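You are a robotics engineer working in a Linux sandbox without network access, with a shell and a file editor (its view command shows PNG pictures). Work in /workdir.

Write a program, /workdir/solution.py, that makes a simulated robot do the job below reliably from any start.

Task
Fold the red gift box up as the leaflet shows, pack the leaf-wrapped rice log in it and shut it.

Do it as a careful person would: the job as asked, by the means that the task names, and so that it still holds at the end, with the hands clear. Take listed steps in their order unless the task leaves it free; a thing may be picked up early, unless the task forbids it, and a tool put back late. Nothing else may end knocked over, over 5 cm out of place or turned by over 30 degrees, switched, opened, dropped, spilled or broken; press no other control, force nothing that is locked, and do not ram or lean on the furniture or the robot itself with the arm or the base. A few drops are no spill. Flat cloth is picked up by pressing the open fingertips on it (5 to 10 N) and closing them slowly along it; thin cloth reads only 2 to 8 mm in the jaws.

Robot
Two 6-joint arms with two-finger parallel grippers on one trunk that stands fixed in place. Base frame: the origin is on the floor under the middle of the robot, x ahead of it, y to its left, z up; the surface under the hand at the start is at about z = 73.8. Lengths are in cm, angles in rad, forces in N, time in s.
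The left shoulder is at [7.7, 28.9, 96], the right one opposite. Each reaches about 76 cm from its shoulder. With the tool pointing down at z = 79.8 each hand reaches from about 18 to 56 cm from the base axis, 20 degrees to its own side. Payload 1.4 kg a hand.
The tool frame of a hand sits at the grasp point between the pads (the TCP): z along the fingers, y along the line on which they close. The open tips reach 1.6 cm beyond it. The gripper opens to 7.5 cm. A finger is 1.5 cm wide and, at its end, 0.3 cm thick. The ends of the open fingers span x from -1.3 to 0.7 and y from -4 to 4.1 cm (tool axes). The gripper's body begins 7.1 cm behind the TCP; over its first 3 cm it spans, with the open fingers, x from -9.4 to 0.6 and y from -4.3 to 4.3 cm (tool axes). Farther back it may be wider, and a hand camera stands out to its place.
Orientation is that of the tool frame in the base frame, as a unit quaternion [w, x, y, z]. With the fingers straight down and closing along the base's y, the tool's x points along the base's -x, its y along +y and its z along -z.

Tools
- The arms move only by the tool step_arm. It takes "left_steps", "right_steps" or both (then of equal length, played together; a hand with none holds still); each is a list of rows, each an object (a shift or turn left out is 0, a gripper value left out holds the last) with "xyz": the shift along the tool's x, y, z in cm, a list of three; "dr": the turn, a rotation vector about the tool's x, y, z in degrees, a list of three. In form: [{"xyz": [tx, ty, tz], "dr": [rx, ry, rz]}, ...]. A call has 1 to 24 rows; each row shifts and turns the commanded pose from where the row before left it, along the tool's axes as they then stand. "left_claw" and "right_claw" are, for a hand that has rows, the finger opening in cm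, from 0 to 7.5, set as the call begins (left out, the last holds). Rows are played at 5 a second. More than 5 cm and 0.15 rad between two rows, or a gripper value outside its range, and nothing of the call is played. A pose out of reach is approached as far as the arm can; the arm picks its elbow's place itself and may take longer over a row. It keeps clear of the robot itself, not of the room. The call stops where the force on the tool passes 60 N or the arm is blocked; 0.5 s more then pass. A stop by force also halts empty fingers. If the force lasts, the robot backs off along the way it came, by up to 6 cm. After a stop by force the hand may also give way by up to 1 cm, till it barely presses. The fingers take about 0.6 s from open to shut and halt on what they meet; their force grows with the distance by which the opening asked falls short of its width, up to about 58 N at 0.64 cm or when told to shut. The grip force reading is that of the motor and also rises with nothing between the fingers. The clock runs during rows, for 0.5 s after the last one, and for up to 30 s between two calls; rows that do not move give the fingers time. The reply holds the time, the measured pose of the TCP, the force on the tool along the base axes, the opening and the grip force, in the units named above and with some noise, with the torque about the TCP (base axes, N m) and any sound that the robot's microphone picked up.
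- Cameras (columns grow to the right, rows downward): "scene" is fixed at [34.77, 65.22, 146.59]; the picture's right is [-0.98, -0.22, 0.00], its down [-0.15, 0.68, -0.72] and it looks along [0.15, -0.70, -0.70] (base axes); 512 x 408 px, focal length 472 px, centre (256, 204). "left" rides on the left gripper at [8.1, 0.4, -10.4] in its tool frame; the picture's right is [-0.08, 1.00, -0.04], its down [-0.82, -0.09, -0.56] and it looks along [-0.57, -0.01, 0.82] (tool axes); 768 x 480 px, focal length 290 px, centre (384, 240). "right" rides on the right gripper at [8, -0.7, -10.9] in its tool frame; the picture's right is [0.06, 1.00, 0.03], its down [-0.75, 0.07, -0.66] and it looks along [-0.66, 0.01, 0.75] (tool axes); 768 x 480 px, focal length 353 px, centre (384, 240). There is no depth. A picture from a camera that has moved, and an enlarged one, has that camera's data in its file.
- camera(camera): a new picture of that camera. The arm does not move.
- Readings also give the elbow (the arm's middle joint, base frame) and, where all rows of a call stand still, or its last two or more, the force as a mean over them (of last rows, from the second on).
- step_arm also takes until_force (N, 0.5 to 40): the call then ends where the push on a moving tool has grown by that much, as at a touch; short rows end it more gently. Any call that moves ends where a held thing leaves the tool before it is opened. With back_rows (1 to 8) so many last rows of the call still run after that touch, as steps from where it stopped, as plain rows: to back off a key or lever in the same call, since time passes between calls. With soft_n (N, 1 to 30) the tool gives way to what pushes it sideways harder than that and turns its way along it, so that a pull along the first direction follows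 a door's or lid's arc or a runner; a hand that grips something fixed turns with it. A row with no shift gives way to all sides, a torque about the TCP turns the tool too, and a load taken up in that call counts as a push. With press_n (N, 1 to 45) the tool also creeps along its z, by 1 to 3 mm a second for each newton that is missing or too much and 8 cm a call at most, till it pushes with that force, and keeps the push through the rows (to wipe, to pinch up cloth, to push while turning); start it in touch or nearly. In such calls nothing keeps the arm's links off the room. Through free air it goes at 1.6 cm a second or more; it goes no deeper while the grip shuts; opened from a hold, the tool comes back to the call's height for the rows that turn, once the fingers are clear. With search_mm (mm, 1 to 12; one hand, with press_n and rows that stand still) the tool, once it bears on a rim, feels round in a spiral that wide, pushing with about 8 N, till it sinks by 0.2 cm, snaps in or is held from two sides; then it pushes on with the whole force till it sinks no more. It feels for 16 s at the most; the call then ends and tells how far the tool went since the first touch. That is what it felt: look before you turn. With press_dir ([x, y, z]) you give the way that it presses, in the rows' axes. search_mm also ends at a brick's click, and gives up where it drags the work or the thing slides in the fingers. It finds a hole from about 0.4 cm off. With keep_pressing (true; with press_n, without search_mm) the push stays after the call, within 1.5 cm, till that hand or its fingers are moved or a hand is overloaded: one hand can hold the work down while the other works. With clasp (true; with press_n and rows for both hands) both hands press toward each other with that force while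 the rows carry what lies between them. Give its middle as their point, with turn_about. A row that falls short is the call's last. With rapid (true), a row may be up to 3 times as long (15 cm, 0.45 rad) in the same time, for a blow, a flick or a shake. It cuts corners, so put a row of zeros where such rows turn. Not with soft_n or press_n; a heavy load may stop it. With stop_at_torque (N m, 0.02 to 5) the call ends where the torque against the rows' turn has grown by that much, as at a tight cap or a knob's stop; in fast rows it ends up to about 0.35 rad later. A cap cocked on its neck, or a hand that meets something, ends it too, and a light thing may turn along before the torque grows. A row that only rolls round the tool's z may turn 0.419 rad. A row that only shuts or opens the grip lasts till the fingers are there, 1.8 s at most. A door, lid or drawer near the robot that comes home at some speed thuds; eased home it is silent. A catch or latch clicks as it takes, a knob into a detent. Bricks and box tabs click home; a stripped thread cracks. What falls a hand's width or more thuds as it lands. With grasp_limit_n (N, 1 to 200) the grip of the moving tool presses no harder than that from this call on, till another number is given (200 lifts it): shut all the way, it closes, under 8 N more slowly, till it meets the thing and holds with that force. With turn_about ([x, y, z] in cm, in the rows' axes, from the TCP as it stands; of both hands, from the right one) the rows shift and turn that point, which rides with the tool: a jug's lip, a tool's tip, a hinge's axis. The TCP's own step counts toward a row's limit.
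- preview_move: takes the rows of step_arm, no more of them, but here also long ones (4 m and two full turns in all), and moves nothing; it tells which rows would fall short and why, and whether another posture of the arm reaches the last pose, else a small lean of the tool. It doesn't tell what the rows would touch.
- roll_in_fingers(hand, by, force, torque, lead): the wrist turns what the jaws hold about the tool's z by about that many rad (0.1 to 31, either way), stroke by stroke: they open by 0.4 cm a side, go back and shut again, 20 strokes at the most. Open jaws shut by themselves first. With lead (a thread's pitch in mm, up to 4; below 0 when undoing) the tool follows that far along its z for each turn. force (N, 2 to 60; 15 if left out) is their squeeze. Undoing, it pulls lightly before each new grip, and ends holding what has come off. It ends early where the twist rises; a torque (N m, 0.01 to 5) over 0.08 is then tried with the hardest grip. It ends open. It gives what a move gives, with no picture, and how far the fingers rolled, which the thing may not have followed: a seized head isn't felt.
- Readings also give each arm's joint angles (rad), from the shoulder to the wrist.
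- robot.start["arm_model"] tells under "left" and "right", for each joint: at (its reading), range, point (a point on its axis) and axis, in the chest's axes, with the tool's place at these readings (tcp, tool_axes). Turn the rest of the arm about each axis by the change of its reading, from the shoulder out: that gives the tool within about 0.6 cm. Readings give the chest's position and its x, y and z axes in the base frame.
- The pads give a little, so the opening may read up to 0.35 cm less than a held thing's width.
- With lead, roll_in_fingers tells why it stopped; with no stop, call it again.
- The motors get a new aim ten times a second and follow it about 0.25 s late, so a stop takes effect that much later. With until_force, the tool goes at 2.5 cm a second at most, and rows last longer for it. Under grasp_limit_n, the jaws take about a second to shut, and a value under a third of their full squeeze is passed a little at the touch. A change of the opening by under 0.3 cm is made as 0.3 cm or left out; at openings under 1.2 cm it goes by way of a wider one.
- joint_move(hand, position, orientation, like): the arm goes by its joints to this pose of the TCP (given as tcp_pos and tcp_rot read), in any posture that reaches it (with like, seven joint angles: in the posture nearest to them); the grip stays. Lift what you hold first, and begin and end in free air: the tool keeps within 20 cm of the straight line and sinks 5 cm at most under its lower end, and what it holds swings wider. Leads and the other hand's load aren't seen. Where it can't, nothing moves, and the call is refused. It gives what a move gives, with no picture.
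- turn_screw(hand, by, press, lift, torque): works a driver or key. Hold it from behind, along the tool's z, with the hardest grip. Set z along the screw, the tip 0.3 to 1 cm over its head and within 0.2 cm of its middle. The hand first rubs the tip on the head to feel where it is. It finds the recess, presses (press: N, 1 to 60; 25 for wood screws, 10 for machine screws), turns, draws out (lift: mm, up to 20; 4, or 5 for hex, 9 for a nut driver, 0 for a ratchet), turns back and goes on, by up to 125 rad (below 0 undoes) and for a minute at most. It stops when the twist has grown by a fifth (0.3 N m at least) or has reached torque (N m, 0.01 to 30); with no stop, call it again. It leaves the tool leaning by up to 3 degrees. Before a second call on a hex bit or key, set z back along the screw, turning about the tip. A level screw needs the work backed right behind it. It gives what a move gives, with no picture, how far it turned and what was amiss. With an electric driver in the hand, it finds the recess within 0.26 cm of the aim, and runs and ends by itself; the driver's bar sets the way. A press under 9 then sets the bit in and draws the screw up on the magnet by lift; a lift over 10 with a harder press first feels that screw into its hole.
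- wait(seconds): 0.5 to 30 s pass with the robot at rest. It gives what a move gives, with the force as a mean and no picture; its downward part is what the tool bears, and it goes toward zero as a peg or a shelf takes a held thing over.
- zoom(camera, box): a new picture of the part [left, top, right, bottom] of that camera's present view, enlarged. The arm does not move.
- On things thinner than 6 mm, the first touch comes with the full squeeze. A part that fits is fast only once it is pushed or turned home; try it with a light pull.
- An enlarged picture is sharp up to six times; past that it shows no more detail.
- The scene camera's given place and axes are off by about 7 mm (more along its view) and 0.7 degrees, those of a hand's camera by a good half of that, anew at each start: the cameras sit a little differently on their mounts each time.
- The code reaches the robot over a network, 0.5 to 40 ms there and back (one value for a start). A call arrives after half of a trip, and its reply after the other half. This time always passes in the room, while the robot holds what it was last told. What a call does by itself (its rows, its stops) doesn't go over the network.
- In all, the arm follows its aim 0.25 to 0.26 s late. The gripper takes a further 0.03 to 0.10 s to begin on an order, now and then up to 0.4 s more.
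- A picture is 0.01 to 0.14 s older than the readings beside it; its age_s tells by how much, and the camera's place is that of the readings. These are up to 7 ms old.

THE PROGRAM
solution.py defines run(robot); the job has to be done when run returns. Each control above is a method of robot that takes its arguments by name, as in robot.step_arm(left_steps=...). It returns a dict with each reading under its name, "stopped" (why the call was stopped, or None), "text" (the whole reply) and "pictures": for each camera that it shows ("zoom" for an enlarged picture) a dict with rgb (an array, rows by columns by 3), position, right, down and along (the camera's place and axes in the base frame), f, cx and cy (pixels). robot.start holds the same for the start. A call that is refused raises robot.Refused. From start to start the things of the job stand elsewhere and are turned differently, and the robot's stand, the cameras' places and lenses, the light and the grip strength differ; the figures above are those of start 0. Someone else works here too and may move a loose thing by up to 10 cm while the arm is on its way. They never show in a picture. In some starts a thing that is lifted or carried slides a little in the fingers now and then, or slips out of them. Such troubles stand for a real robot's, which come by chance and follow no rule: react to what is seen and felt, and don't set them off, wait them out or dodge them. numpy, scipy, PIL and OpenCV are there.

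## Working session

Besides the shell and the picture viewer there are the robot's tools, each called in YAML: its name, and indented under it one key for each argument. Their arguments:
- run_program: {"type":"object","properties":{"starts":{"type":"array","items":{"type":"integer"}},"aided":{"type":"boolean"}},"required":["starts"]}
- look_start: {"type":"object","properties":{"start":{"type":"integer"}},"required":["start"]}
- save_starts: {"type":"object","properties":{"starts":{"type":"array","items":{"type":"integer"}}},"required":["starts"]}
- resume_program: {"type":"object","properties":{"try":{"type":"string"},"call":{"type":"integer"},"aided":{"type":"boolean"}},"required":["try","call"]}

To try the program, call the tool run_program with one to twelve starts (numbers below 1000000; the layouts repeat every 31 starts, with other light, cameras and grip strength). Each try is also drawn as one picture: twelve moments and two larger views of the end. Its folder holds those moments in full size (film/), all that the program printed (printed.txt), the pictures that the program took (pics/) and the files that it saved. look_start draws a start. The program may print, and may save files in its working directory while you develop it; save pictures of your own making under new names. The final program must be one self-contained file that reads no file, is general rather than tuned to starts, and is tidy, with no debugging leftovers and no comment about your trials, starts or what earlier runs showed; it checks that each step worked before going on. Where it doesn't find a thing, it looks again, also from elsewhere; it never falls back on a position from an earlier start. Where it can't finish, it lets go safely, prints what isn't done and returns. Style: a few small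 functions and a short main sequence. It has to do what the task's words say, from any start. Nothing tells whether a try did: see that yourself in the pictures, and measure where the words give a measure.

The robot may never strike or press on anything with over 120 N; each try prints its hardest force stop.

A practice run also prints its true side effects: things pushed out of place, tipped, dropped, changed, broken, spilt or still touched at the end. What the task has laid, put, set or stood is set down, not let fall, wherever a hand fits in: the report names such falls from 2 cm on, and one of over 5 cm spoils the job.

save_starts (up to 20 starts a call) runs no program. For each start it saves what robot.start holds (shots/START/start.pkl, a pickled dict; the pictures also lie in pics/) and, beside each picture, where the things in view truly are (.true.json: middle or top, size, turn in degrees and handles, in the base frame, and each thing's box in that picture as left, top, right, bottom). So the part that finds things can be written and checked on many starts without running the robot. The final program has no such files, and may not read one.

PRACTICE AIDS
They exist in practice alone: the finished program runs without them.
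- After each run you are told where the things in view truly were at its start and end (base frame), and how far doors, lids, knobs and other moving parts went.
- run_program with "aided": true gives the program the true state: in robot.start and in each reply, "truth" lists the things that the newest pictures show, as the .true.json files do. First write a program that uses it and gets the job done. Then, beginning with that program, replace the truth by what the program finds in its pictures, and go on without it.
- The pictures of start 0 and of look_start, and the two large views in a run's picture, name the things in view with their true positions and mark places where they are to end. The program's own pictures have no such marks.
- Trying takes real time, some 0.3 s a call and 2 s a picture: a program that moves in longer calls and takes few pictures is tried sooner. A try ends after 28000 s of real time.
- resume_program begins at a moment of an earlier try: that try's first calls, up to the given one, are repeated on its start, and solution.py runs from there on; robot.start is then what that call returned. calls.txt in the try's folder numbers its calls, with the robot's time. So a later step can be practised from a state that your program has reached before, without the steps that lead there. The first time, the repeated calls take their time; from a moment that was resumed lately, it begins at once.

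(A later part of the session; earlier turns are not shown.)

```bash
cd /workdir && cat dev/a_core.py
```

```text
import itertools
import re

import cv2
import numpy as np
from scipy.ndimage import map_coordinates
from scipy.optimize import least_squares, minimize
from scipy.spatial.distance import cdist
from scipy.spatial.transform import Rotation

TABLE_GUESS = 73.8
UP = np.array([0.0, 0.0, 1.0])
TIP = np.array([0.0, 0.0, 1.6])
JOINTS = [0, 1, 3, 4, 5, 6]
SAG = np.radians([0, 0.08, 0.06, 0.6, 0.7, 0.3])
STIFFNESS = np.array([80, 80, 80, 10, 10, 10])
FRICTION_LAG = np.array([6, 8, 10, 10, 6, 7]) / 1000


class Trouble(Exception):
    """A step did not work."""


# ---------------------------------------------------------------- geometry

def vec(*parts):
    return np.array(parts, float)


def unit(v):
    v = np.asarray(v, float)
    return v / (np.linalg.norm(v, axis=-1, keepdims=True) + 1e-12)


def rot(v):
    return cv2.Rodrigues(np.asarray(v, float))[0]


def rotvec(R):
    return Rotation.from_matrix(R).as_rotvec()


def heading(deg):
    return vec(np.cos(np.radians(deg)), np.sin(np.radians(deg)), 0)


def attitude(camera, lean=0.0, toward=0.0, slant=0.0):
    """Tool axes: fingers down with the camera side at heading `camera`, the wrist swung to that side
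    by `slant`, and then all swung by `lean` so that the fingers point toward heading `toward` (degrees)."""
    x = heading(camera)
    return (rot(np.cross(-UP, heading(toward)) * np.radians(lean)) @ rot(np.cross(UP, x) * np.radians(slant))
            @ np.c_[x, np.cross(-UP, x), -UP])


class View:
    """A picture with the place and axes of its camera."""

    def __init__(self, picture):
        self.rgb = picture["rgb"]
        self.smooth = cv2.GaussianBlur(self.rgb.astype(np.float32), (0, 0), 0.7)
        self.f = picture["f"]
        self.centre = vec(picture["cx"], picture["cy"]) - 0.5
        self.p = np.array(picture["position"], float)
        self.R = Rotation.from_matrix(np.c_[picture["right"], picture["down"], picture["along"]]).as_matrix()

    def project(self, points, pose=None):
        p, R = pose or (self.p, self.R)
        d = (points - p) @ R
        return self.centre + self.f * d[..., :2] / np.maximum(d[..., 2:], 0.5)

    def ray(self, pixel):
        d = (np.asarray(pixel, float) - self.centre) / self.f
        return np.concatenate([d, np.ones(d.shape[:-1] + (1,))], -1) @ self.R.T

    def colours(self, pixels):
        at = [pixels[..., 1], pixels[..., 0]]
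        return np.stack([map_coordinates(self.smooth[..., c], at, order=1, cval=np.nan) for c in range(3)], -1)


# -------------------------------------------------------------------- arms

class Arm:
    """One arm. `chain` is what the motors read; `tip` is where the fingertips
    truly are, in a frame that has the table top at z = 0."""

    def __init__(self, start, name):
        model, chest = start["arm_model"][name], np.array(start["chest position"])
        self.name, self.side = name, 1 if name == "left" else -1
        self.zero = np.array(model["at"])[JOINTS]
        self.limits = np.array(model["range"])[JOINTS]
        self.points = np.array(model["point"])[JOINTS] + chest
        self.axes = unit(np.array(model["axis"])[JOINTS])
        self.tool = np.array(model["tcp"]) + chest, Rotation.from_matrix(np.array(model["tool_axes"]).T).as_matrix()
        eye = View(start["pictures"][name])
        self.mount = self.tool[1].T @ (eye.p - self.tool[0]), self.tool[1].T @ eye.R
        self.errors = np.zeros(15)
        self.sightings = []
        self.q = self.aim = self.zero

    def chain(self, q):
        R, t, points, axes = np.eye(3), np.zeros(3), [], []
        for axis, point, turn in zip(self.axes, self.points, q - self.zero):
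            points.append(R @ point + t)
            axes.append(R @ axis)
            R = R @ rot(axis * turn)
            t = points[-1] - R @ point
        return R @ self.tool[0] + t, R @ self.tool[1], np.array(points), np.array(axes)

    def inverse(self, p, R, q):
        weight = vec(1, 1, 1, 20, 20, 20)
        for _ in range(60):
            at, axes_now, points, axes = self.chain(q)
            miss = np.r_[p - at, cv2.Rodrigues(R @ axes_now.T)[0].ravel()] * weight
            if np.linalg.norm(miss) < 0.003:
                break
            J = np.c_[np.cross(axes, at - points), axes].T * weight[:, None]
            step = np.linalg.solve(J.T @ J + np.eye(6), J.T @ miss)
            q = np.clip(q + step / max(1, abs(step).max() / 0.4), *self.limits.T)
        return q, np.linalg.norm(miss)

    def sag(self, q):
        p, R, points, axes = self.chain(q)
        places = np.array([points[0], points[1:3].mean(0), points[2:4].mean(0), 0.2 * points[3] + 0.8 * points[4],
                           points[5] - 3.5 * R[:, 2], p + R @ [-4, 0, -9]])
        weights = vec(0, 14.4, 9.6, 4.6, 3.9, 6.9)
        levers = np.array([weights[j:] @ (places[j:] - points[j]) for j in range(6)]) / 100
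        return SAG * (axes * np.cross(levers, -UP)).sum(1)

    def tip(self, q=None, errors=None, sag=None):
        q = self.q if q is None else q
        errors = self.errors if errors is None else errors
        p, R = self.chain(q + errors[:6] + (self.sag(q) if sag is None else sag))[:2]
        return p + errors[6:9] - TABLE_GUESS * UP + R @ TIP, R

    def eye_in_tool(self, errors):
        return self.mount[0] + errors[9:12] - TIP, rot(errors[12:]) @ self.mount[1]

    def eye(self, q, errors=None, sag=None):
        errors = self.errors if errors is None else errors
        (p, R), (at, axes) = self.tip(q, errors, sag), self.eye_in_tool(errors)
        return p + R @ at, R @ axes

    def reach(self, p, R, seed=None, margin=0.02):
        """Motor angles that put the fingertips at a pose, or None."""
        seed = self.zero if seed is None else seed
        limits, self.limits = self.limits, self.limits + self.errors[:6, None]
        q, miss = self.inverse(p - R @ TIP + TABLE_GUESS * UP - self.errors[6:9], R, seed + self.errors[:6])
        self.limits = limits
        q = q - self.errors[:6]
        q = q - self.sag(q)
        inside = min((q - limits[:, 0]).min(), (limits[:, 1] - q).min())
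        return q if miss < 0.05 and inside > margin and q[2] > 0.45 else None

    def swing(self, start, end):
        """Motor angles along the straight way of the joints."""
        count = 1
        while True:
            track = np.linspace(start, end, count + 1)
            poses = [self.chain(step)[:2] for step in track]
            size = max(max(np.linalg.norm(a[0] - b[0]) / 4.0, np.linalg.norm(rotvec(a[1].T @ b[1])) / 0.14)
                       for a, b in zip(poses, poses[1:]))
            if size <= 1:
                return list(track[1:])
            count = int(count * size) + 1

    def bulk(self, q):
        """Balls (centre and radius) that enclose the hand and the forearm."""
        p, R, points, _ = self.chain(q + self.errors[:6])
        half = self.opening / 2
        hand = np.array([(x, side * (half + y), z, r) for side in (1, -1) for x, y, z, r in (
            (0, 0, 0.8, 0.9), (-1, 0, -1.4, 1.7), (-2.3, 0.3, -4.2, 2.6))]
            + [(-4.4, 0, -9, 5.6), (-4.4, 0, -15, 5), (8.5, 0, -11, 3.3), (3, 0, -13, 2.5)])
        balls = np.r_[np.c_[p + hand[:, :3] @ R.T, hand[:, 3]], np.c_[np.r_[np.linspace(*points[2:4], 5), points[4:5]], [5] * 6]]
        return balls + np.r_[self.errors[6:9] - TABLE_GUESS * UP, 0]

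    def pressing(self, p, R, force, point=None):
        """The pose to aim at so that the soft arm, held back at (p, R), pushes with a force at a point."""
        q = self.reach(p, R, self.aim, 0.0)
        if q is None:
            return p, R
        tcp, axes_now, points, axes = self.chain(q)
        levers = tcp + axes_now @ TIP + (0 if point is None else point - p) - points
        return self.tip(q + (axes * np.cross(levers / 100, force)).sum(1) / STIFFNESS)


class Rig:
    """Both arms and the cameras."""

    def __init__(self, robot):
        self.robot = robot
        self.arms = self.left, self.right = [Arm(robot.start, name) for name in ("left", "right")]
        self.scene = View(robot.start["pictures"]["scene"])
        self.scene.p = self.scene.p - TABLE_GUESS * UP
        self.things = {}
        self.note(robot.start)

    def note(self, reply):
        self.reply = reply
        for arm in self.arms:
            w, x, y, z = reply[arm.name + "_tcp_rot"]
            arm.q = arm.inverse(np.array(reply[arm.name + "_tcp_pos"]), Rotation.from_quat([x, y, z, w]).as_matrix(),
                                np.array(reply[arm.name + "_joint angles"])[JOINTS])[0]
            arm.force = np.array(reply[arm.name + "_contact_force"])
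            arm.opening = reply[arm.name + "_grip_width"]

    def play(self, tracks, claws=None, **options):
        """Run each arm through its list of motor angles, one row each."""
        count = max(len(track) for track in tracks.values())
        for first in range(0, count, 24):
            call = dict(options)
            for arm, track in tracks.items():
                rows = call[arm.name + "_steps"] = []
                for i in range(first, min(first + 24, count)):
                    p, R = arm.chain(arm.aim)[:2]
                    arm.aim = track[min(i, len(track) - 1)]
                    to, axes = arm.chain(arm.aim)[:2]
                    rows.append({"xyz": (R.T @ (to - p)).tolist(), "dr": np.degrees(rotvec(R.T @ axes)).tolist()})
                if (claws or {}).get(arm) is not None:
                    call[arm.name + "_claw"] = float(claws[arm])
            self.note(self.robot.step_arm(**call))
            why = self.reply["stopped"] or ""
            if why or "out of reach" in self.reply["text"]:
                for arm in self.arms:
                    if arm in tracks or arm.name in why:
                        self.anchor(arm)
                slip = re.search(r"row (\d+).*left the tool", why)
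                rest = slip and {arm: track[first + int(slip[1]) - 1:] or track[-1:] for arm, track in tracks.items()}
                return slip and self.play({arm: arm.swing(arm.aim, t[0]) + t[1:] for arm, t in rest.items()}, claws, **options)
        return True

    def anchor(self, arm):
        """Rows are relative: after one was cut short, give the arm a known aim again."""
        arm.aim = np.clip(arm.q, *(arm.limits + [0.01, -0.01]).T)
        p, R = arm.chain(arm.aim)[:2]
        try:
            self.note(self.robot.joint_move(hand=arm.name, position=p.tolist(), like=np.insert(arm.aim, 2, 0).tolist(),
                                            orientation=np.roll(Rotation.from_matrix(R).as_quat(), 1).tolist()))
        except self.robot.Refused as refusal:
            print(f"The {arm.name} arm's aim stays uncertain: {refusal}")

    def track(self, arm, poses, pace=2.5):
        """Motor angles along straight lines through fingertip poses, each joint leading by what friction holds it back."""
        q, track = arm.q, [arm.aim]
        p, R = arm.tip(arm.aim)
        for to, axes in poses:
            axes = R if axes is None else axes
            turn = rotvec(axes @ R.T)
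            count = int(max(np.linalg.norm(to - p) / pace, np.linalg.norm(turn) / 0.13)) + 1
            for share in np.arange(1, count + 1) / count:
                before, q = q, arm.reach(p + (to - p) * share, rot(turn * share) @ R, q, margin=-0.02)
                if q is None:
                    raise Trouble(f"the {arm.name} hand cannot reach {np.round(to, 1)}")
                track += arm.swing(track[-1], np.clip(q + FRICTION_LAG * np.tanh((q - before) / 0.005), *arm.limits.T))
            p, R = to, axes
        return track[1:]

    def move(self, arm, poses, pace=2.5, claw=None, rest=0, **options):
        track = self.track(arm, poses, pace)
        return self.play({arm: track + track[-1:] * rest}, {arm: claw}, **options)

    def grip(self, arm, claw, rows=1, **options):
        return self.play({arm: [arm.aim] * rows}, {arm: claw}, **options)

    def look(self, arm):
        view = View(self.robot.camera(camera=arm.name)["pictures"][arm.name])
        R = view.R @ arm.mount[1].T
        view.q = arm.inverse(view.p - R @ arm.mount[0], R, arm.q)[0]
        view.p, view.R = arm.eye(view.q)
        return view

    def overview(self, points=None):
        """The scene camera's picture, enlarged round the given points."""
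        if points is None:
            view = View(self.robot.camera(camera="scene")["pictures"]["scene"])
        else:
            pixels, size = self.scene.project(points), self.scene.rgb.shape[1::-1]
            box = np.r_[np.clip(pixels.min(0) - 8, 0, np.subtract(size, 40)), np.clip(pixels.max(0) + 8, 40, size)]
            view = View(self.robot.zoom(camera="scene", box=[int(b) for b in box])["pictures"]["zoom"])
        view.p, view.R = self.scene.p, self.scene.R
        return view
```

```bash
cd /workdir && cat dev/b_flat.py dev/c_box.py
```

```text
# ---------------------------------------------------------- the flat blank

# Half of the blank's outline (cm): u runs from the front wall to the lid, v to the left.
OUTLINE = [(-9.7, 0), (-10.0, 0.75), (-10.78, 1.1), (-10.78, 8.85), (-10.66, 8.85), (-10.5, 11.05), (-9.05, 13.52),
           (-5.7, 13.52), (-5.2, 13.52), (-5.2, 14.78), (-4.9, 14.78), (-4.6, 20.8), (4.6, 20.8), (4.9, 14.78),
           (5.2, 14.78), (5.2, 13.52), (5.7, 13.52), (9.05, 13.52), (10.5, 11.05), (10.6, 9.9), (11.0, 9.6),
           (11.5, 9.9), (12.1, 10.7), (12.9, 11.5), (13.95, 12.3), (15.25, 13.13), (18.6, 13.13), (20.35, 8.27),
           (20.76, 8.27), (20.76, 7.85), (23.75, 7.85), (24.6, 7.68), (25.3, 7.2), (25.8, 6.5), (25.98, 5.65),
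           (25.98, 0)]
CARD = 0.2


def redness(colours):
    return (colours[..., 0] - colours[..., 1]) / (colours[..., 0] + colours[..., 1] + 20)


def laid(place, points):
    """Points of the blank's frame on the table; place is x, y and the lid's heading (rad)."""
    return np.asarray(points, float) @ rot(UP * place[2]).T + [place[0], place[1], 0]


def outline_samples():
    """Points along the blank's outline, with the outward direction at each."""
    points, normals = [], []
    for a, b in zip(np.array(OUTLINE), np.array(OUTLINE[1:])):
        count, (du, dv) = int(np.linalg.norm(b - a) / 0.6), unit(b - a)
        for i, side in itertools.product(range(count), (1, -1)):
            u, v = a + (b - a) * (i + 0.5) / count
            points.append((u, side * v, 0))
            normals.append((-dv, side * du, 0))
    return np.array(points), np.array(normals)


def table_map(view, height=0.0, cell=0.5):
    """The picture spread over the table, with the place of each cell."""
    x, y = np.meshgrid(np.arange(-5, 100, cell), np.arange(-55, 70, cell), indexing="ij")
    cells = np.stack([x, y, np.full_like(x, height)], -1)
    return view.colours(view.project(cells)), cells


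def card_evidence(view):
    """For each cell of the table's map: 1 where it looks like card, -1 like table, 0 like neither."""
    colours, cells = table_map(view)
    red = np.nan_to_num(redness(colours))
    coloured = np.nan_to_num(np.ptp(colours, axis=-1) / (colours.max(-1) + 10)) > 0.17
    near = coloured & (abs(cells[..., 0] - 50) < 20) & (abs(cells[..., 1] - 5) < 45)
    if near.sum() < 200:
        return 0 * red
    table, card = np.percentile(red[near], [25, 93])
    return np.clip((red - 0.4 * table - 0.6 * card) * 5 / (card - table + 1e-3), -1, 1) * coloured


def search_blank(*views):
    """Place of the flat blank that best matches the pictures, and how well (0 to 1)."""
    evidence = np.clip(sum(map(card_evidence, views)), -1, 1).astype(np.float32)
    cells = table_map(views[0])[1]
    corners = np.array([(u, v, 0) for u, v in OUTLINE] + [(u, -v, 0) for u, v in OUTLINE[::-1]])
    best = np.zeros(3), 0.0
    for turn in np.radians(np.arange(0, 360, 3)):
        shape = np.zeros((121, 121), np.uint8)
        cv2.fillPoly(shape, [np.round(laid((0, 0, turn), corners)[:, 1::-1] * 2 + 60).astype(np.int32)], 1)
        pattern = 2.0 * shape - cv2.dilate(shape, np.ones((9, 9), np.uint8))
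        _, score, _, (j, i) = cv2.minMaxLoc(cv2.matchTemplate(evidence, pattern.astype(np.float32), cv2.TM_CCORR))
        if score / abs(pattern).sum() > best[1]:
            best = vec(*cells[i + 60, j + 60, :2], turn), score / abs(pattern).sum()
    return best


def trace_outline(view, place, pose_of, spread, ranges):
    """Fit the unknowns of `pose_of` (a camera pose) to the blank's edges in a picture.
    Returns them and the edges that agree: points, their pixels and the normals there."""
    points, outward = outline_samples()
    points, outward = laid(place, points), outward @ rot(UP * place[2]).T
    points[:, 2] = np.where(((view.p - points) * outward).sum(1) > 0, 0.02, CARD - 0.02)
    x = np.zeros(len(spread))
    for span in ranges:
        pose = pose_of(x)
        pixels = view.project(points, pose)
        normals = unit(view.project(points + 0.1 * np.cross(UP, outward), pose) - pixels)[:, ::-1] * [-1, 1]
        steps = np.arange(-span - 3, span + 3.1, 0.5)
        colours = view.colours(pixels[:, None] + normals[:, None] * steps[:, None])
        red = redness(colours)
        drop = np.nan_to_num(red[:, 4:-8] - red[:, 8:-4]) * (red[:, :-12] > 0.22)
        drop *= colours[:, 12:, 0] > 0.45 * colours[:, :-12, 0]
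        seen = drop.max(1) > 0.05
        found = (pixels + normals * steps[6:-6][drop.argmax(1), None])[seen]

        def misses(x):
            return np.r_[((view.project(points[seen], pose_of(x)) - found) * normals[seen]).sum(1), x / spread]

        x = least_squares(misses, x, loss="cauchy", f_scale=max(0.7, span / 6), x_scale=spread, max_nfev=20).x
    good = abs(misses(x)[:len(found)]) < 1.2
    return x, (points[seen][good], found[good], normals[seen][good])


def refine_blank(view, place, ranges=(8, 5, 3)):
    """The blank's place by its edges, and the number of edge points that agree."""
    centre = vec(place[0], place[1], 0)

    def pose_of(x):
        back = rot(-UP * x[2])
        return centre + back @ (view.p - centre - [x[0], x[1], 0]), back @ view.R

    x, edges = trace_outline(view, place, pose_of, vec(3, 3, 0.1), ranges)
    return place + x, len(edges[0])


def sight(view, place, ranges):
    """A camera's true pose by the flat blank at a known place, and the edges that gave it."""
    def pose_of(x):
        return view.p + x[:3], rot(x[3:]) @ view.R

    x, edges = trace_outline(view, place, pose_of, vec(1.5, 1.5, 1.5, 0.08, 0.08, 0.08), ranges)
    return pose_of(x), edges


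# ------------------------------------------------------------- calibration

ERROR_SPREAD = np.r_[[0.04] * 6, [2.0] * 3, [0.7] * 3, [0.006] * 3]


def find_fingertips(arm, view):
    """Corners of the two fingertips in the tool's frame, with their pixels, where they show against the card."""
    found = []
    for side in (-1, 1):
        corner = vec(0.6, side * (arm.opening / 2 + 0.12), 0)
        u, v = np.round(view.project(corner, arm.eye_in_tool(arm.errors))).astype(int) - 40
        patch = view.rgb[v:v + 80, u:u + 80].astype(np.float32)
        vivid = cv2.resize(patch[..., 0] - patch[..., 1], None, fx=4, fy=4, interpolation=cv2.INTER_CUBIC)
        if redness(patch[:4]).min() < 0.2:
            continue
        _, labels, stats, _ = cv2.connectedComponentsWithStats((vivid < 0.52 * np.median(vivid[:16])).astype(np.uint8))
        if len(stats) > 1:
            rows, columns = np.nonzero(labels == 1 + stats[1:, cv2.CC_STAT_AREA].argmax())
            top = columns[rows <= rows.min() + 6]
            if rows.min() > 16 and rows.max() == 319 and np.ptp(top) < 48:
                found.append((corner, vec(u + top.mean() / 4 - 0.375, v + rows.min() / 4 - 0.25)))
    return found


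def solve_errors(arm):
    """Joint offsets, the arm's stand and the camera's seat, from all its sightings of the blank."""
    def misses(errors):
        parts = [errors / ERROR_SPREAD]
        for view, sag, (points, pixels, normals), tips in arm.sightings:
            parts.append(((view.project(points, arm.eye(view.q, errors, sag)) - pixels) * normals).sum(1) / 3)
            parts += [(view.project(corner, arm.eye_in_tool(errors)) - pixel) * 1.5 for corner, pixel in tips]
        return np.concatenate(parts)

    fit = least_squares(misses, arm.errors, loss="soft_l1", x_scale=ERROR_SPREAD, max_nfev=25)
    arm.errors = fit.x
    for view, *_ in arm.sightings:
        view.p, view.R = arm.eye(view.q)
    return 3 * np.median(abs(fit.fun))


def viewpoints(arm, place, count):
    """Postures, as different as can be, from which the hand's camera sees the blank."""
    target, found = laid(place, (4, 0, 0)), []
    for camera, lean, toward in itertools.product(range(0, 360, 30), (12, 35), range(0, 360, 60)):
        R = attitude(camera, lean, toward)
        along = R @ [-0.52, 0, 0.85]
        p = target - 30 * along - R @ arm.eye_in_tool(arm.errors)[0]
        if along[2] < -0.65 and p[2] > 9.5 and p[0] < 54:
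            q = arm.reach(p, R, margin=0.12)
            if q is not None and 0.8 < q[2] < 2.5:
                found.append(q)
    chosen = sorted(found, key=lambda q: np.linalg.norm(q - arm.q))[:1]
    while len(chosen) < min(count, len(found)):
        chosen.append(max(found, key=lambda q: min(np.linalg.norm((q - c) * [1, 1, 1, 1, 1.5, 0.5]) for c in chosen)))
    return sorted(chosen, key=lambda q: q[5])


def park(rig, *arms):
    rig.play({arm: arm.swing(arm.aim, vec(0, -0.3, 2.05, 1.38, 1.57, 0)) for arm in arms})


def spot_blank(rig):
    """The flat blank's place by the scene camera, with the enlarged picture that gave it."""
    for _ in range(3):
        place, score = search_blank(rig.overview())
        if score > 0.35:
            view = rig.overview(laid(place, outline_samples()[0]))
            return refine_blank(view, place, (14, 8, 5, 3))[0], view
    raise Trouble("the flat box is not in sight")


def calibrate(rig):
    """Use the flat blank as a target to learn where the cameras and fingertips truly are. Returns its place."""
    park(rig, *rig.arms)
    place, view = spot_blank(rig)
    rig.scene.p, rig.scene.R = sight(view, place, (6, 4, 3))[0]
    for arm in rig.arms:
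        for _ in range(3):
            arm.sightings, miss = [], np.inf
            for q in viewpoints(arm, place, 7):
                rig.play({arm: arm.swing(arm.aim, q) + [q] * 3}, {arm: 7.5})
                view = rig.look(arm)
                edges = sight(view, place, (50, 35, 25, 16, 10, 6, 4, 3))[1]
                if len(edges[0]) > 60:
                    arm.sightings.append((view, arm.sag(view.q), edges, find_fingertips(arm, view)))
                    miss = solve_errors(arm)
            park(rig, arm)
            before, place = place, spot_blank(rig)[0]
            if len(arm.sightings) > 3 and miss < 1.2 and np.linalg.norm(laid(place, (20, 0, 0)) - laid(before, (20, 0, 0))) < 0.4:
                break
            arm.errors = np.zeros(15)
        else:
            raise Trouble(f"the {arm.name} hand could not be calibrated")
    return place

# ------------------------------------------------------- the box as it folds

def mirrored(half):
    return half + [(u, -v) for u, v in half[::-1]]


def lay_out_panels():
    """Each panel's parent, a point of its crease, the way it extends from there, and its corners."""
    panels = {
        "base": (None, (0, 0), (1, 0), mirrored([(-5.09, 9.075), (5.09, 9.075)])),
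        "front": ("base", (-5.09, 0), (-1, 0), mirrored(OUTLINE[1:4] + [(-5.09, 8.85)])),
        "back": ("base", (5.09, 0), (1, 0), mirrored([(5.09, 8.85), (10.8, 8.85)])),
        "lid": ("back", (10.8, 0), (1, 0), mirrored([(10.8, 8.27), (20.76, 8.27)])),
        "tuck": ("lid", (20.76, 0), (1, 0), mirrored(OUTLINE[29:35]))}
    ear = [(5.33, 8.85), (5.33, 13.3), (5.7, 13.52), (9.05, 13.52), (10.5, 11.05), (10.66, 8.85)]
    for side, sign in (("left", 1), ("right", -1)):
        for name, parent, crease, corners in (
                ("front ear", "front", 8.85, [(-u, v) for u, v in ear[::-1]]),
                ("back ear", "back", 8.85, ear),
                ("outer", "base", 9.075, [(-5.2, 9.075), (-5.2, 14.78), (5.2, 14.78), (5.2, 9.075)]),
                ("top", side + " outer", 14.78, [(-4.9, 14.78), (-4.9, 15.27), (4.9, 15.27), (4.9, 14.78)]),
                ("inner", side + " top", 15.27, [(-4.88, 15.27), (-4.6, 20.8), (4.6, 20.8), (4.88, 15.27)]),
                ("wing", "lid", 8.27, [(11.03, 8.27), (11.14, 9.05)] + OUTLINE[21:28])):
            panels[f"{side} {name}"] = parent, (0, sign * crease), (0, sign), [(u, sign * v) for u, v in corners[::sign]]
    return {name: (parent, vec(*point, 0), vec(*way, 0), np.c_[corners, np.zeros(len(corners))])
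            for name, (parent, point, way, corners) in panels.items()}


PANELS = lay_out_panels()
NAMES = list(PANELS)


def lay_out_edges():
    """Points along all cuts and creases: place, outward direction, panel, and the crease it lies on (or -1)."""
    rows = []
    for index, (name, (_, _, _, corners)) in enumerate(PANELS.items()):
        for a, b in zip(corners, np.roll(corners, -1, 0)):
            creases = [i for i, (other, (parent, point, way, _)) in enumerate(PANELS.items())
                       if parent and name in (other, parent) and abs((a - point) @ way) + abs((b - point) @ way) < 0.02]
            count = int(np.linalg.norm(b - a) / 0.6)
            if index not in creases:
                rows += [(a + (b - a) * (i + 0.5) / count, np.cross(UP, unit(b - a)), index, max(creases, default=-1))
                         for i in range(count)]
    return [np.array(column) for column in zip(*rows)]


EDGE_POINTS, EDGE_OUTWARD, EDGE_PANEL, EDGE_CREASE = lay_out_edges()


class Box:
    """Where the box stands (x, y, heading of its lid side in rad) and how far each crease is bent (degrees)."""

    def __init__(self, place, angles=None):
        self.place, self.angles = np.array(place, float), dict(angles or dict.fromkeys(PANELS, 0.0))

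    @property
    def heading(self):
        return np.degrees(self.place[2])

    def at(self, u, v, z=0.0):
        return laid(self.place, (u, v, z))

    def hand(self, camera, lean=0.0, toward=0.0, slant=0.0):
        return attitude(camera + self.heading, lean, toward + self.heading, slant)

    def slope(self, name):
        """A flap's bend, with that of the narrow strip it hangs from."""
        return self.angles[name] + (self.angles[PANELS[name][0]] if name.endswith("inner") else 0)

    def changed(self, shift=0.0, bends=()):
        box = Box(self.place + shift, self.angles)
        for name, bend in bends:
            box.angles[name] += bend
        return box

    def frames(self):
        """Axes and origin that carry each panel from the flat blank to where it is now."""
        axes, origins = [rot(UP * self.place[2])], [self.at(0, 0, CARD / 2)]
        for name in NAMES[1:]:
            parent, point, way, _ = PANELS[name]
            R, origin = axes[NAMES.index(parent)], origins[NAMES.index(parent)]
            axes.append(R @ rot(vec(way[1], -way[0], 0) * np.radians(self.angles[name])))
            origins.append(origin + (R - axes[-1]) @ point)
        return np.array(axes), np.array(origins)

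    def edges(self):
        axes, origins = self.frames()
        return np.einsum("nij,nj->ni", axes[EDGE_PANEL], EDGE_POINTS) + origins[EDGE_PANEL]

    def hidden(self, points, eye):
        """Which of the points lie behind a panel."""
        hidden = np.zeros(len(points), bool)
        for (_, _, _, corners), R, origin in zip(PANELS.values(), *self.frames()):
            a, b = (points - origin) @ R, (eye - origin) @ R
            hit = (a + (b - a) * (a[:, 2:] / (a[:, 2:] - b[2] + 1e-9)))[:, None] - corners
            sides = np.roll(corners, -1, 0) - corners
            within = (sides[:, 0] * hit[..., 1] < sides[:, 1] * hit[..., 0])[:, np.linalg.norm(sides, axis=1) > 1.6]
            hidden |= (a[:, 2] * np.sign(b[2]) < -0.05) & within.all(1) & (np.linalg.norm(hit, axis=2).min(1) < 11)
        return hidden

    def outline(self, view):
        """The edges that a camera sees: their indices, pixels, and outward normals in the picture."""
        axes, points = self.frames()[0][EDGE_PANEL], self.edges()
        outward, face = np.einsum("nij,nj->ni", axes, EDGE_OUTWARD), axes[:, :, 2]
        pixels = view.project(points)
        along, out, thick = (view.project(points + step) - pixels
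                             for step in (0.6 * np.cross(face, outward), 0.1 * outward, 0.4 * CARD * face))
        normals = unit(along)[:, ::-1] * [-1, 1]
        normals *= np.sign((normals * out).sum(1))[:, None]
        pixels += normals * (abs((normals * thick).sum(1)) * (EDGE_CREASE < 0))[:, None]
        bent = np.array([abs(self.angles[name]) > 25 for name in NAMES] + [True])[EDGE_CREASE]
        inside = ((pixels > 4) & (pixels < np.array(view.rgb.shape[1::-1]) - 4)).all(1)
        seen = np.flatnonzero(bent & inside & (np.linalg.norm(along, axis=1) > 1.5) & ~self.hidden(points, view.p))
        return seen, pixels[seen], normals[seen]


def contrast(view, pixels, normals, span):
    """How strongly red card ends at each offset across the given edges."""
    steps = np.arange(-span - 2.5, span + 2.6, 0.5)
    colours = view.colours(pixels[:, None] + normals[:, None] * steps[:, None])
    tone = np.log(colours + 25)
    change = np.linalg.norm(tone[:, 3:-7] - tone[:, 7:-3], axis=2) + 1.5 * (redness(colours[:, 3:-7]) - redness(colours[:, 7:-3]))
    return steps[5:-5], np.nan_to_num(change) * (redness(colours[:, :-10]) > 0.24) * (redness(colours[:, 10:]) > 0.04)


def match(box, views, span=1.5):
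    """How well the pictures bear out each edge point, summed over the pictures; 0 is no evidence."""
    total = np.zeros(len(EDGE_POINTS))
    for view in views:
        seen, pixels, normals = box.outline(view)
        total[seen] += np.minimum(contrast(view, pixels, normals, span)[1].max(1) / 0.15, 1) - 0.4
    return total


def fit_box(box, views, names, ranges):
    """The box moved, and the named creases bent, onto the edges in the pictures."""
    spread = np.r_[2, 2, 0.1, [10] * len(names), ([0.04] * 3 + [0.002] * 3) * len(views)]
    x, poses = np.zeros(len(spread)), [(view.p, view.R) for view in views]

    def state(x):
        slips = x[3 + len(names):].reshape(-1, 6)
        return box.changed(x[:3], zip(names, x[3:])), [(p + s[:3], rot(s[3:]) @ R) for (p, R), s in zip(poses, slips)]

    for span in ranges:
        found, now = [], state(x)[0]
        for view in views:
            seen, pixels, normals = now.outline(view)
            steps, change = contrast(view, pixels, normals, span)
            keep = change.max(1) > 0.07
            offsets = steps[(np.sqrt(np.maximum(change, 0)) * (1 - 0.3 * abs(steps) / span)).argmax(1)]
            found.append((seen[keep], (view.project(now.edges()[seen]) + normals * offsets[:, None])[keep], normals[keep]))

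        def misses(x):
            moved, eyes = state(x)
            points = moved.edges()
            gaps = np.concatenate([((view.project(points[seen], eye) - pixels) * normals).sum(1)
                                   for view, eye, (seen, pixels, normals) in zip(views, eyes, found)])
            return np.r_[np.sign(gaps) * np.sqrt(np.log1p((gaps / max(0.8, span / 5)) ** 2)), x / spread]

        x = least_squares(misses, x, x_scale=spread, max_nfev=8).x
        for view, eye in zip(views, state(x)[1]):
            view.p, view.R = eye
    return state(x)[0]
```

```bash
cd /workdir && cat dev/d_things.py dev/e_moves.py dev/main_to_B.txt
```

```text
# ------------------------------------------------------ the log and the table

LOG_RADIUS, LOG_CORE = 2.25, 4.0


def yellowness(colours):
    return (colours[..., 1] - colours[..., 2]) / (colours[..., 1] + colours[..., 2] + 20)


def find_log(view):
    """The log's place (x, y, heading of its axis in rad) and the share of it that shows, or None."""
    colours, cells = table_map(view, LOG_RADIUS)
    red, yellow = redness(colours), yellowness(colours)
    near = (abs(cells[..., 0] - 52) < 33) & (abs(cells[..., 1]) < 42)
    coloured = near & (red + yellow > 0.14)
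    if coloured.sum() < 200:
        return None
    green = near & (red < min(np.percentile(red[coloured], 35) - 0.06, 0.07)) & (yellow > 0.13)
    green = cv2.morphologyEx(green.astype(np.uint8), cv2.MORPH_CLOSE, np.ones((5, 5), np.uint8))
    count, labels = cv2.connectedComponents(cv2.morphologyEx(green, cv2.MORPH_OPEN, np.ones((3, 3), np.uint8)))
    blobs = [labels == i for i in range(1, count) if 40 < (labels == i).sum() < 700]
    if not blobs:
        return None
    blob = max(blobs, key=lambda b: np.nansum(yellow[b] - 2 * red[b]))
    middle = cells[blob].mean(0)
    around = np.linalg.norm(cells - middle, axis=-1) < 12
    rays, evidence = unit(cells[around] - view.p), np.where(blob, 1.0, -1.0 * coloured)[around]

    def cover(place):
        core = laid(place, [(u, 0, LOG_RADIUS) for u in np.linspace(-LOG_CORE, LOG_CORE, 9)]) - view.p
        gap = np.sqrt(abs((core ** 2).sum(1) - (rays @ core.T) ** 2).min(1))
        return np.clip(LOG_RADIUS + 0.5 - gap, 0, 1)

    first = max((vec(*middle[:2], turn) for turn in np.arange(0, np.pi, 0.15)), key=lambda p: cover(p) @ evidence)
    place = minimize(lambda p: -cover(p) @ evidence, first, method="Nelder-Mead",
                     options={"initial_simplex": first + np.eye(4, 3) * [1, 1, 0.15], "xatol": 0.01}).x
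    return place, cover(place) @ (evidence > 0) / cover(place).sum()


def bare_table(view, box):
    """Which cells of the table's map show bare table top."""
    colours = table_map(view, cell=1.0)[0]
    points, outward = outline_samples()
    rim = view.colours(view.project(laid(box.place, points + 1.5 * outward)))
    hue, rim = (np.stack([redness(c), yellowness(c)], -1) for c in (colours, rim))
    return (abs(hue - np.median(rim[rim.sum(1) > 0.12], axis=0)) < [0.04, 0.075]).all(-1)


def find_room(views, box, log):
    """Where on the table to fold the box (x, y), and where the log is out of the way meanwhile."""
    cells = table_map(views[0], cell=1.0)[1]
    free = sum(cv2.morphologyEx(bare_table(view, box).astype(np.uint8), cv2.MORPH_OPEN, np.ones((3, 3))) * weight
               for view, weight in zip(views, [3] + [1] * len(views))) >= 3
    free = free.astype(np.uint8)
    for points in (box.edges(), laid(log, mirrored([(-8, 4), (8, 4)]) @ np.eye(2, 3))):
        cv2.fillConvexPoly(free, cv2.convexHull(np.round((points - cells[0, 0])[:, 1::-1]).astype(np.int32)), 1)
    free = cv2.morphologyEx(free, cv2.MORPH_CLOSE, np.ones((3, 3)))
    y = np.arange(-25, 30)

    def step_at(line):
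        rows = np.round(line[0] + line[1] * y - cells[0, 0, 0]).astype(int) + np.arange(-5, 5)[:, None]
        return (free[rows, y - int(cells[0, 0, 1])].mean(1) * np.sign(np.arange(-5, 5) + 0.5)).sum()

    edge, slope = max(itertools.product(range(14, 42), np.arange(-0.4, 0.41, 0.04)), key=step_at)
    centre = vec(np.clip(edge + 18, 39, 45), 3)
    clearance = cv2.distanceTransform(free, cv2.DIST_L2, 5)
    spots = [vec(*centre + (far * heading(way))[:2], np.radians(way + 90)) for far in (29, 31) for way in range(-60, -34, 5)]
    return centre, max(spots, key=lambda s: min(clearance[tuple((s[:2] - cells[0, 0, :2]).astype(int))], 9)
                       - 0.1 * np.linalg.norm(s[:2] - centre - [19, -22])), (edge, slope, free)

# ------------------------------------------------------------ moving things

def posture(arm, p, R, margin=0.06):
    """Motor angles for a fingertip pose, tried from several rolls of the wrist, or None."""
    for roll in (0, 1.4, -1.4):
        q = arm.reach(p, R, vec(0.5 * arm.side, 0.6, 1.7, 0.6, 1.57, roll), margin)
        if q is not None:
            return q
    return None


def clearance(rig, arm, postures):
    """For each posture, the least gap to the other arm, the things, the table and the robot's stand."""
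    other = rig.arms[arm is rig.left]
    fixed = np.concatenate([other.bulk(other.q)] + list(rig.things.values()))
    gaps = []
    for balls in map(arm.bulk, postures):
        x, y, z, r = balls.T
        room = np.min([z, np.maximum(x - 17, z - 12), np.maximum(y + 29, z - 7)], axis=0)
        gaps.append((np.minimum(room, (cdist(balls[:, :3], fixed[:, :3]) - fixed[:, 3]).min(1)) - r).min())
    return np.array(gaps)


def home(arm):
    return vec(26, 27 * arm.side, 21), attitude(128 * arm.side, 26, -52 * arm.side)


def travel(rig, arm, goal, claw=None, rest=0):
    """Swing an arm to a posture by the shortest of a few ways that keeps clear of everything."""
    stops = [np.clip(q - [turn, lift, 0, -lift, 0, 0], *(arm.limits + [0.05, -0.05]).T)
             for q in (arm.aim, goal) for turn, lift in ((0, 0.25), (0, 0.55), (-0.35 * arm.side, 0.2))]
    stops.insert(3, posture(arm, *home(arm)))
    ways = [np.array([arm.aim, *via, goal]) for count in range(4) for via in itertools.combinations(stops, count)]
    enough, best = min(1.5, *clearance(rig, arm, ways[0])) - 0.3, (-np.inf, None)
    for way in sorted(ways, key=lambda way: np.linalg.norm(np.diff(way, axis=0), axis=1).sum()):
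        gap = clearance(rig, arm, np.linspace(way[:-1], way[1:], 12).reshape(-1, 6)).min()
        best = max(best, (gap, way), key=lambda found: found[0])
        if gap > enough:
            break
    track = [q for start, end in zip(best[1], best[1][1:]) for q in arm.swing(start, end)]
    if not rig.play({arm: track + [goal] * rest}, {arm: claw}):
        raise Trouble(f"the {arm.name} arm was stopped on its way")


def fly(rig, arm, pose, claw=None, rest=0):
    goal = posture(arm, *pose, 0.0)
    if goal is None:
        raise Trouble(f"the {arm.name} hand cannot reach {np.round(pose[0], 1)}")
    travel(rig, arm, goal, claw, rest)


def stand_by(rig, *arms):
    """Hands up and aside, their cameras on the work."""
    for arm in arms or rig.arms:
        if np.linalg.norm(arm.tip()[0] - home(arm)[0]) > 2:
            fly(rig, arm, home(arm), rest=2)


def pictures(rig, box):
    stand_by(rig)
    return [rig.look(rig.left), rig.look(rig.right), rig.overview(box.edges())]


def lowest(p, R, opening):
    """Height of the hand's lowest corner."""
    corners = [(x, side * y, -back) for side in (1, -1) for x, y, back in (
        (0.6, opening / 2 + 0.2, 0), (-0.5, opening / 2 + 0.2, 0), (-10, 5, 7), (10.5, 2.5, 9.5), (-8, 3, 20))]
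    return (p + np.array(corners) @ R.T)[:, 2].min()


def log_grip(log, pitch, tilt, flip):
    axis = np.degrees(log[2])
    R = rot(heading(axis) * np.radians(tilt)) @ attitude(axis + flip, pitch, axis)
    p = laid(log, (0, 0, LOG_RADIUS)) + 1.3 * R[:, 2]
    return p - R[:, 2] * max(0.5 - lowest(p, R, 6.0), 0) / -R[2, 2], R


def plan_carry(arm, log, goals, tilts):
    """The most upright grip that reaches both the log and one of the goals."""
    ways = itertools.product(range(-60, 61, 10), range(-30, 31, 10), (0, 180))
    for pitch, tilt, flip in sorted(ways, key=lambda way: abs(way[0]) + 1.6 * abs(way[1])):
        grips = []
        for options in ([(log, tilt)], [(goal + [0, 0, turn], end) for goal in goals for turn in (0, np.pi)
                                        for end in tilts if abs(end - tilt) <= 20]):
            for place, roll in options:
                p, R = log_grip(place, pitch, roll, flip)
                if p[2] < 2.3 and all(posture(arm, p + lift * UP, R) is not None for lift in (0, 8)):
                    grips.append((p, R))
                    break
            else:
                break
        if len(grips) == 2:
            return grips
    return None


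def spot_log(rig):
    """The log's place, from wherever it shows best."""
    for attempt in range(2):
        views = [rig.overview()] + [rig.look(arm) for arm in rig.arms if attempt]
        place, shown = max(filter(None, map(find_log, views)), key=lambda found: found[1], default=(None, 0))
        if shown > (0.4 if attempt else 0.8):
            return place
        stand_by(rig)
    raise Trouble("the log is not in sight")


def pick_log(rig, goals, tilts):
    """Take hold of the log softly. Returns the arm, and its pose for putting the log down at a goal."""
    log = spot_log(rig)
    for _ in range(6):
        plans = ((arm, plan_carry(arm, log, goals, tilts)) for arm in (rig.right, rig.left))
        arm, grips = next((plan for plan in plans if plan[1]), (None, None))
        if not grips:
            raise Trouble("the log is out of reach")
        p, R = grips[0]
        fly(rig, arm, (p + 8 * UP, R), 7.5, rest=2)
        seen = find_log(rig.look(arm))
        before, log = log, seen[0] if seen and seen[1] > 0.7 else spot_log(rig)
        if np.linalg.norm(log[:2] - before[:2]) < 1.0 and abs(np.sin(log[2] - before[2])) < 0.12:
            p = p + np.r_[log[:2] - before[:2], 0]
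            fly(rig, arm, (p + 8 * UP, R))
            rig.move(arm, [(p, R)], 1.5, rest=1)
            rig.grip(arm, 0, grasp_limit_n=4.5)
            if 3.5 < arm.opening < 5.4:
                return arm, grips[1]
            let_go(rig, arm, 7.5)
            log = spot_log(rig)
    raise Trouble("the log could not be gripped")


def let_go(rig, arm, opening):
    rig.grip(arm, opening, grasp_limit_n=200)
    rig.move(arm, [(arm.tip(arm.aim)[0] + 8 * UP, None)], 1.5)
    stand_by(rig, arm)


def put_log_aside(rig, spot):
    for _ in range(4):
        if np.linalg.norm(spot_log(rig)[:2] - spot[:2]) < 2.5:
            return
        arm, (p, R) = pick_log(rig, [spot + [0, 0, turn] for turn in (0, 0.25, -0.25)], (0, 10, -10, 20, -20))
        rig.move(arm, [(arm.tip(arm.aim)[0] + 1.8 * UP, None), (p + 1.8 * UP, R), (p, R)], 1.2, rest=1)
        let_go(rig, arm, 6.5)
    raise Trouble("the log could not be put aside")


def spoke(box, centre, way):
    """The farthest point of the blank in a direction that a fingertip can safely press."""
    outline = laid(box.place, mirrored(OUTLINE) @ np.eye(2, 3))[:, :2].astype(np.float32)
    return next(far * way for far in range(14, 0, -1) if cv2.pointPolygonTest(outline, tuple((centre + far * way)[:2]), True) > 2.2)


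def drag(rig, box, goal):
    """Slide the flat blank one stroke toward a place, under one fingertip, or under two to turn it."""
    start, end = box.at(3, 0), laid(goal, (3, 0, 0))
    both = np.linalg.norm(end - start) < 6
    turn = np.clip((goal[2] - box.place[2] + np.pi) % (2 * np.pi) - np.pi, -1.0, 1.0) * both
    spokes = ({arm: spoke(box, start, heading(90 * arm.side - np.degrees(turn) / 2)) for arm in rig.arms} if both
              else {rig.left if start[1] > 0 else rig.right: 0 * UP})
    axes = {arm: attitude(145 * arm.side, 28, -45 * arm.side) for arm in spokes}
    lead = dict.fromkeys(spokes, -1.1 * UP)

    def target(arm, share):
        return start + (end - start) * share + rot(UP * turn * share) @ spokes[arm]

    for arm in spokes:
        fly(rig, arm, (target(arm, 0) + 5 * UP, axes[arm]), claw=0)
    for share in [*np.linspace(0, 1, 2 + int(np.linalg.norm(end - start) / 3 + 5 * abs(turn))), 1, 1]:
        rig.play({arm: rig.track(arm, [(target(arm, share) + lead[arm], axes[arm])], 1.5) for arm in spokes})
        for arm in spokes:
            lead[arm] = np.clip(lead[arm] + (target(arm, share) - arm.tip()[0]) * [0.8, 0.8, 0], -4.5, 4.5)
    rig.play({arm: rig.track(arm, [(arm.tip()[0] + lift * UP, None) for lift in (-0.8, 1, 6)], 1.5) for arm in spokes})


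def bring_blank(rig, box, goal):
    for _ in range(12):
        if np.linalg.norm(box.place[:2] - goal[:2]) < 1.8 and np.cos(box.place[2] - goal[2]) > np.cos(0.08):
            return box
        drag(rig, box, goal)
        stand_by(rig)
        views = [rig.look(rig.left), rig.look(rig.right), rig.overview()]
        box = fit_box(Box(search_blank(*views)[0]), views, [], (12, 6, 3))
        say(rig,'drag '+pl(box))
    raise Trouble("the flat box could not be slid into reach")
@guarded
def run(robot):
    rig=Rig(Spy(robot)); box=Box(calibrate(rig)); say(rig,'cal '+pl(box))
    centre,spot,(edge,slope,free)=find_room([rig.overview()]+[s[0] for a in rig.arms for s in a.sightings],box,spot_log(rig)); print(centre,spot,edge,slope)
    cv2.imwrite('free.png',free[::-1,::-1]*255)
    for a in rig.arms: a.sightings=[]
    save(rig,'cal',box=box,centre=centre,spot=spot)
    put_log_aside(rig,spot); say(rig,'aside')
    box=bring_blank(rig,box,vec(*centre,np.radians(95)))
    save(rig,'b',box=box,centre=centre)
```

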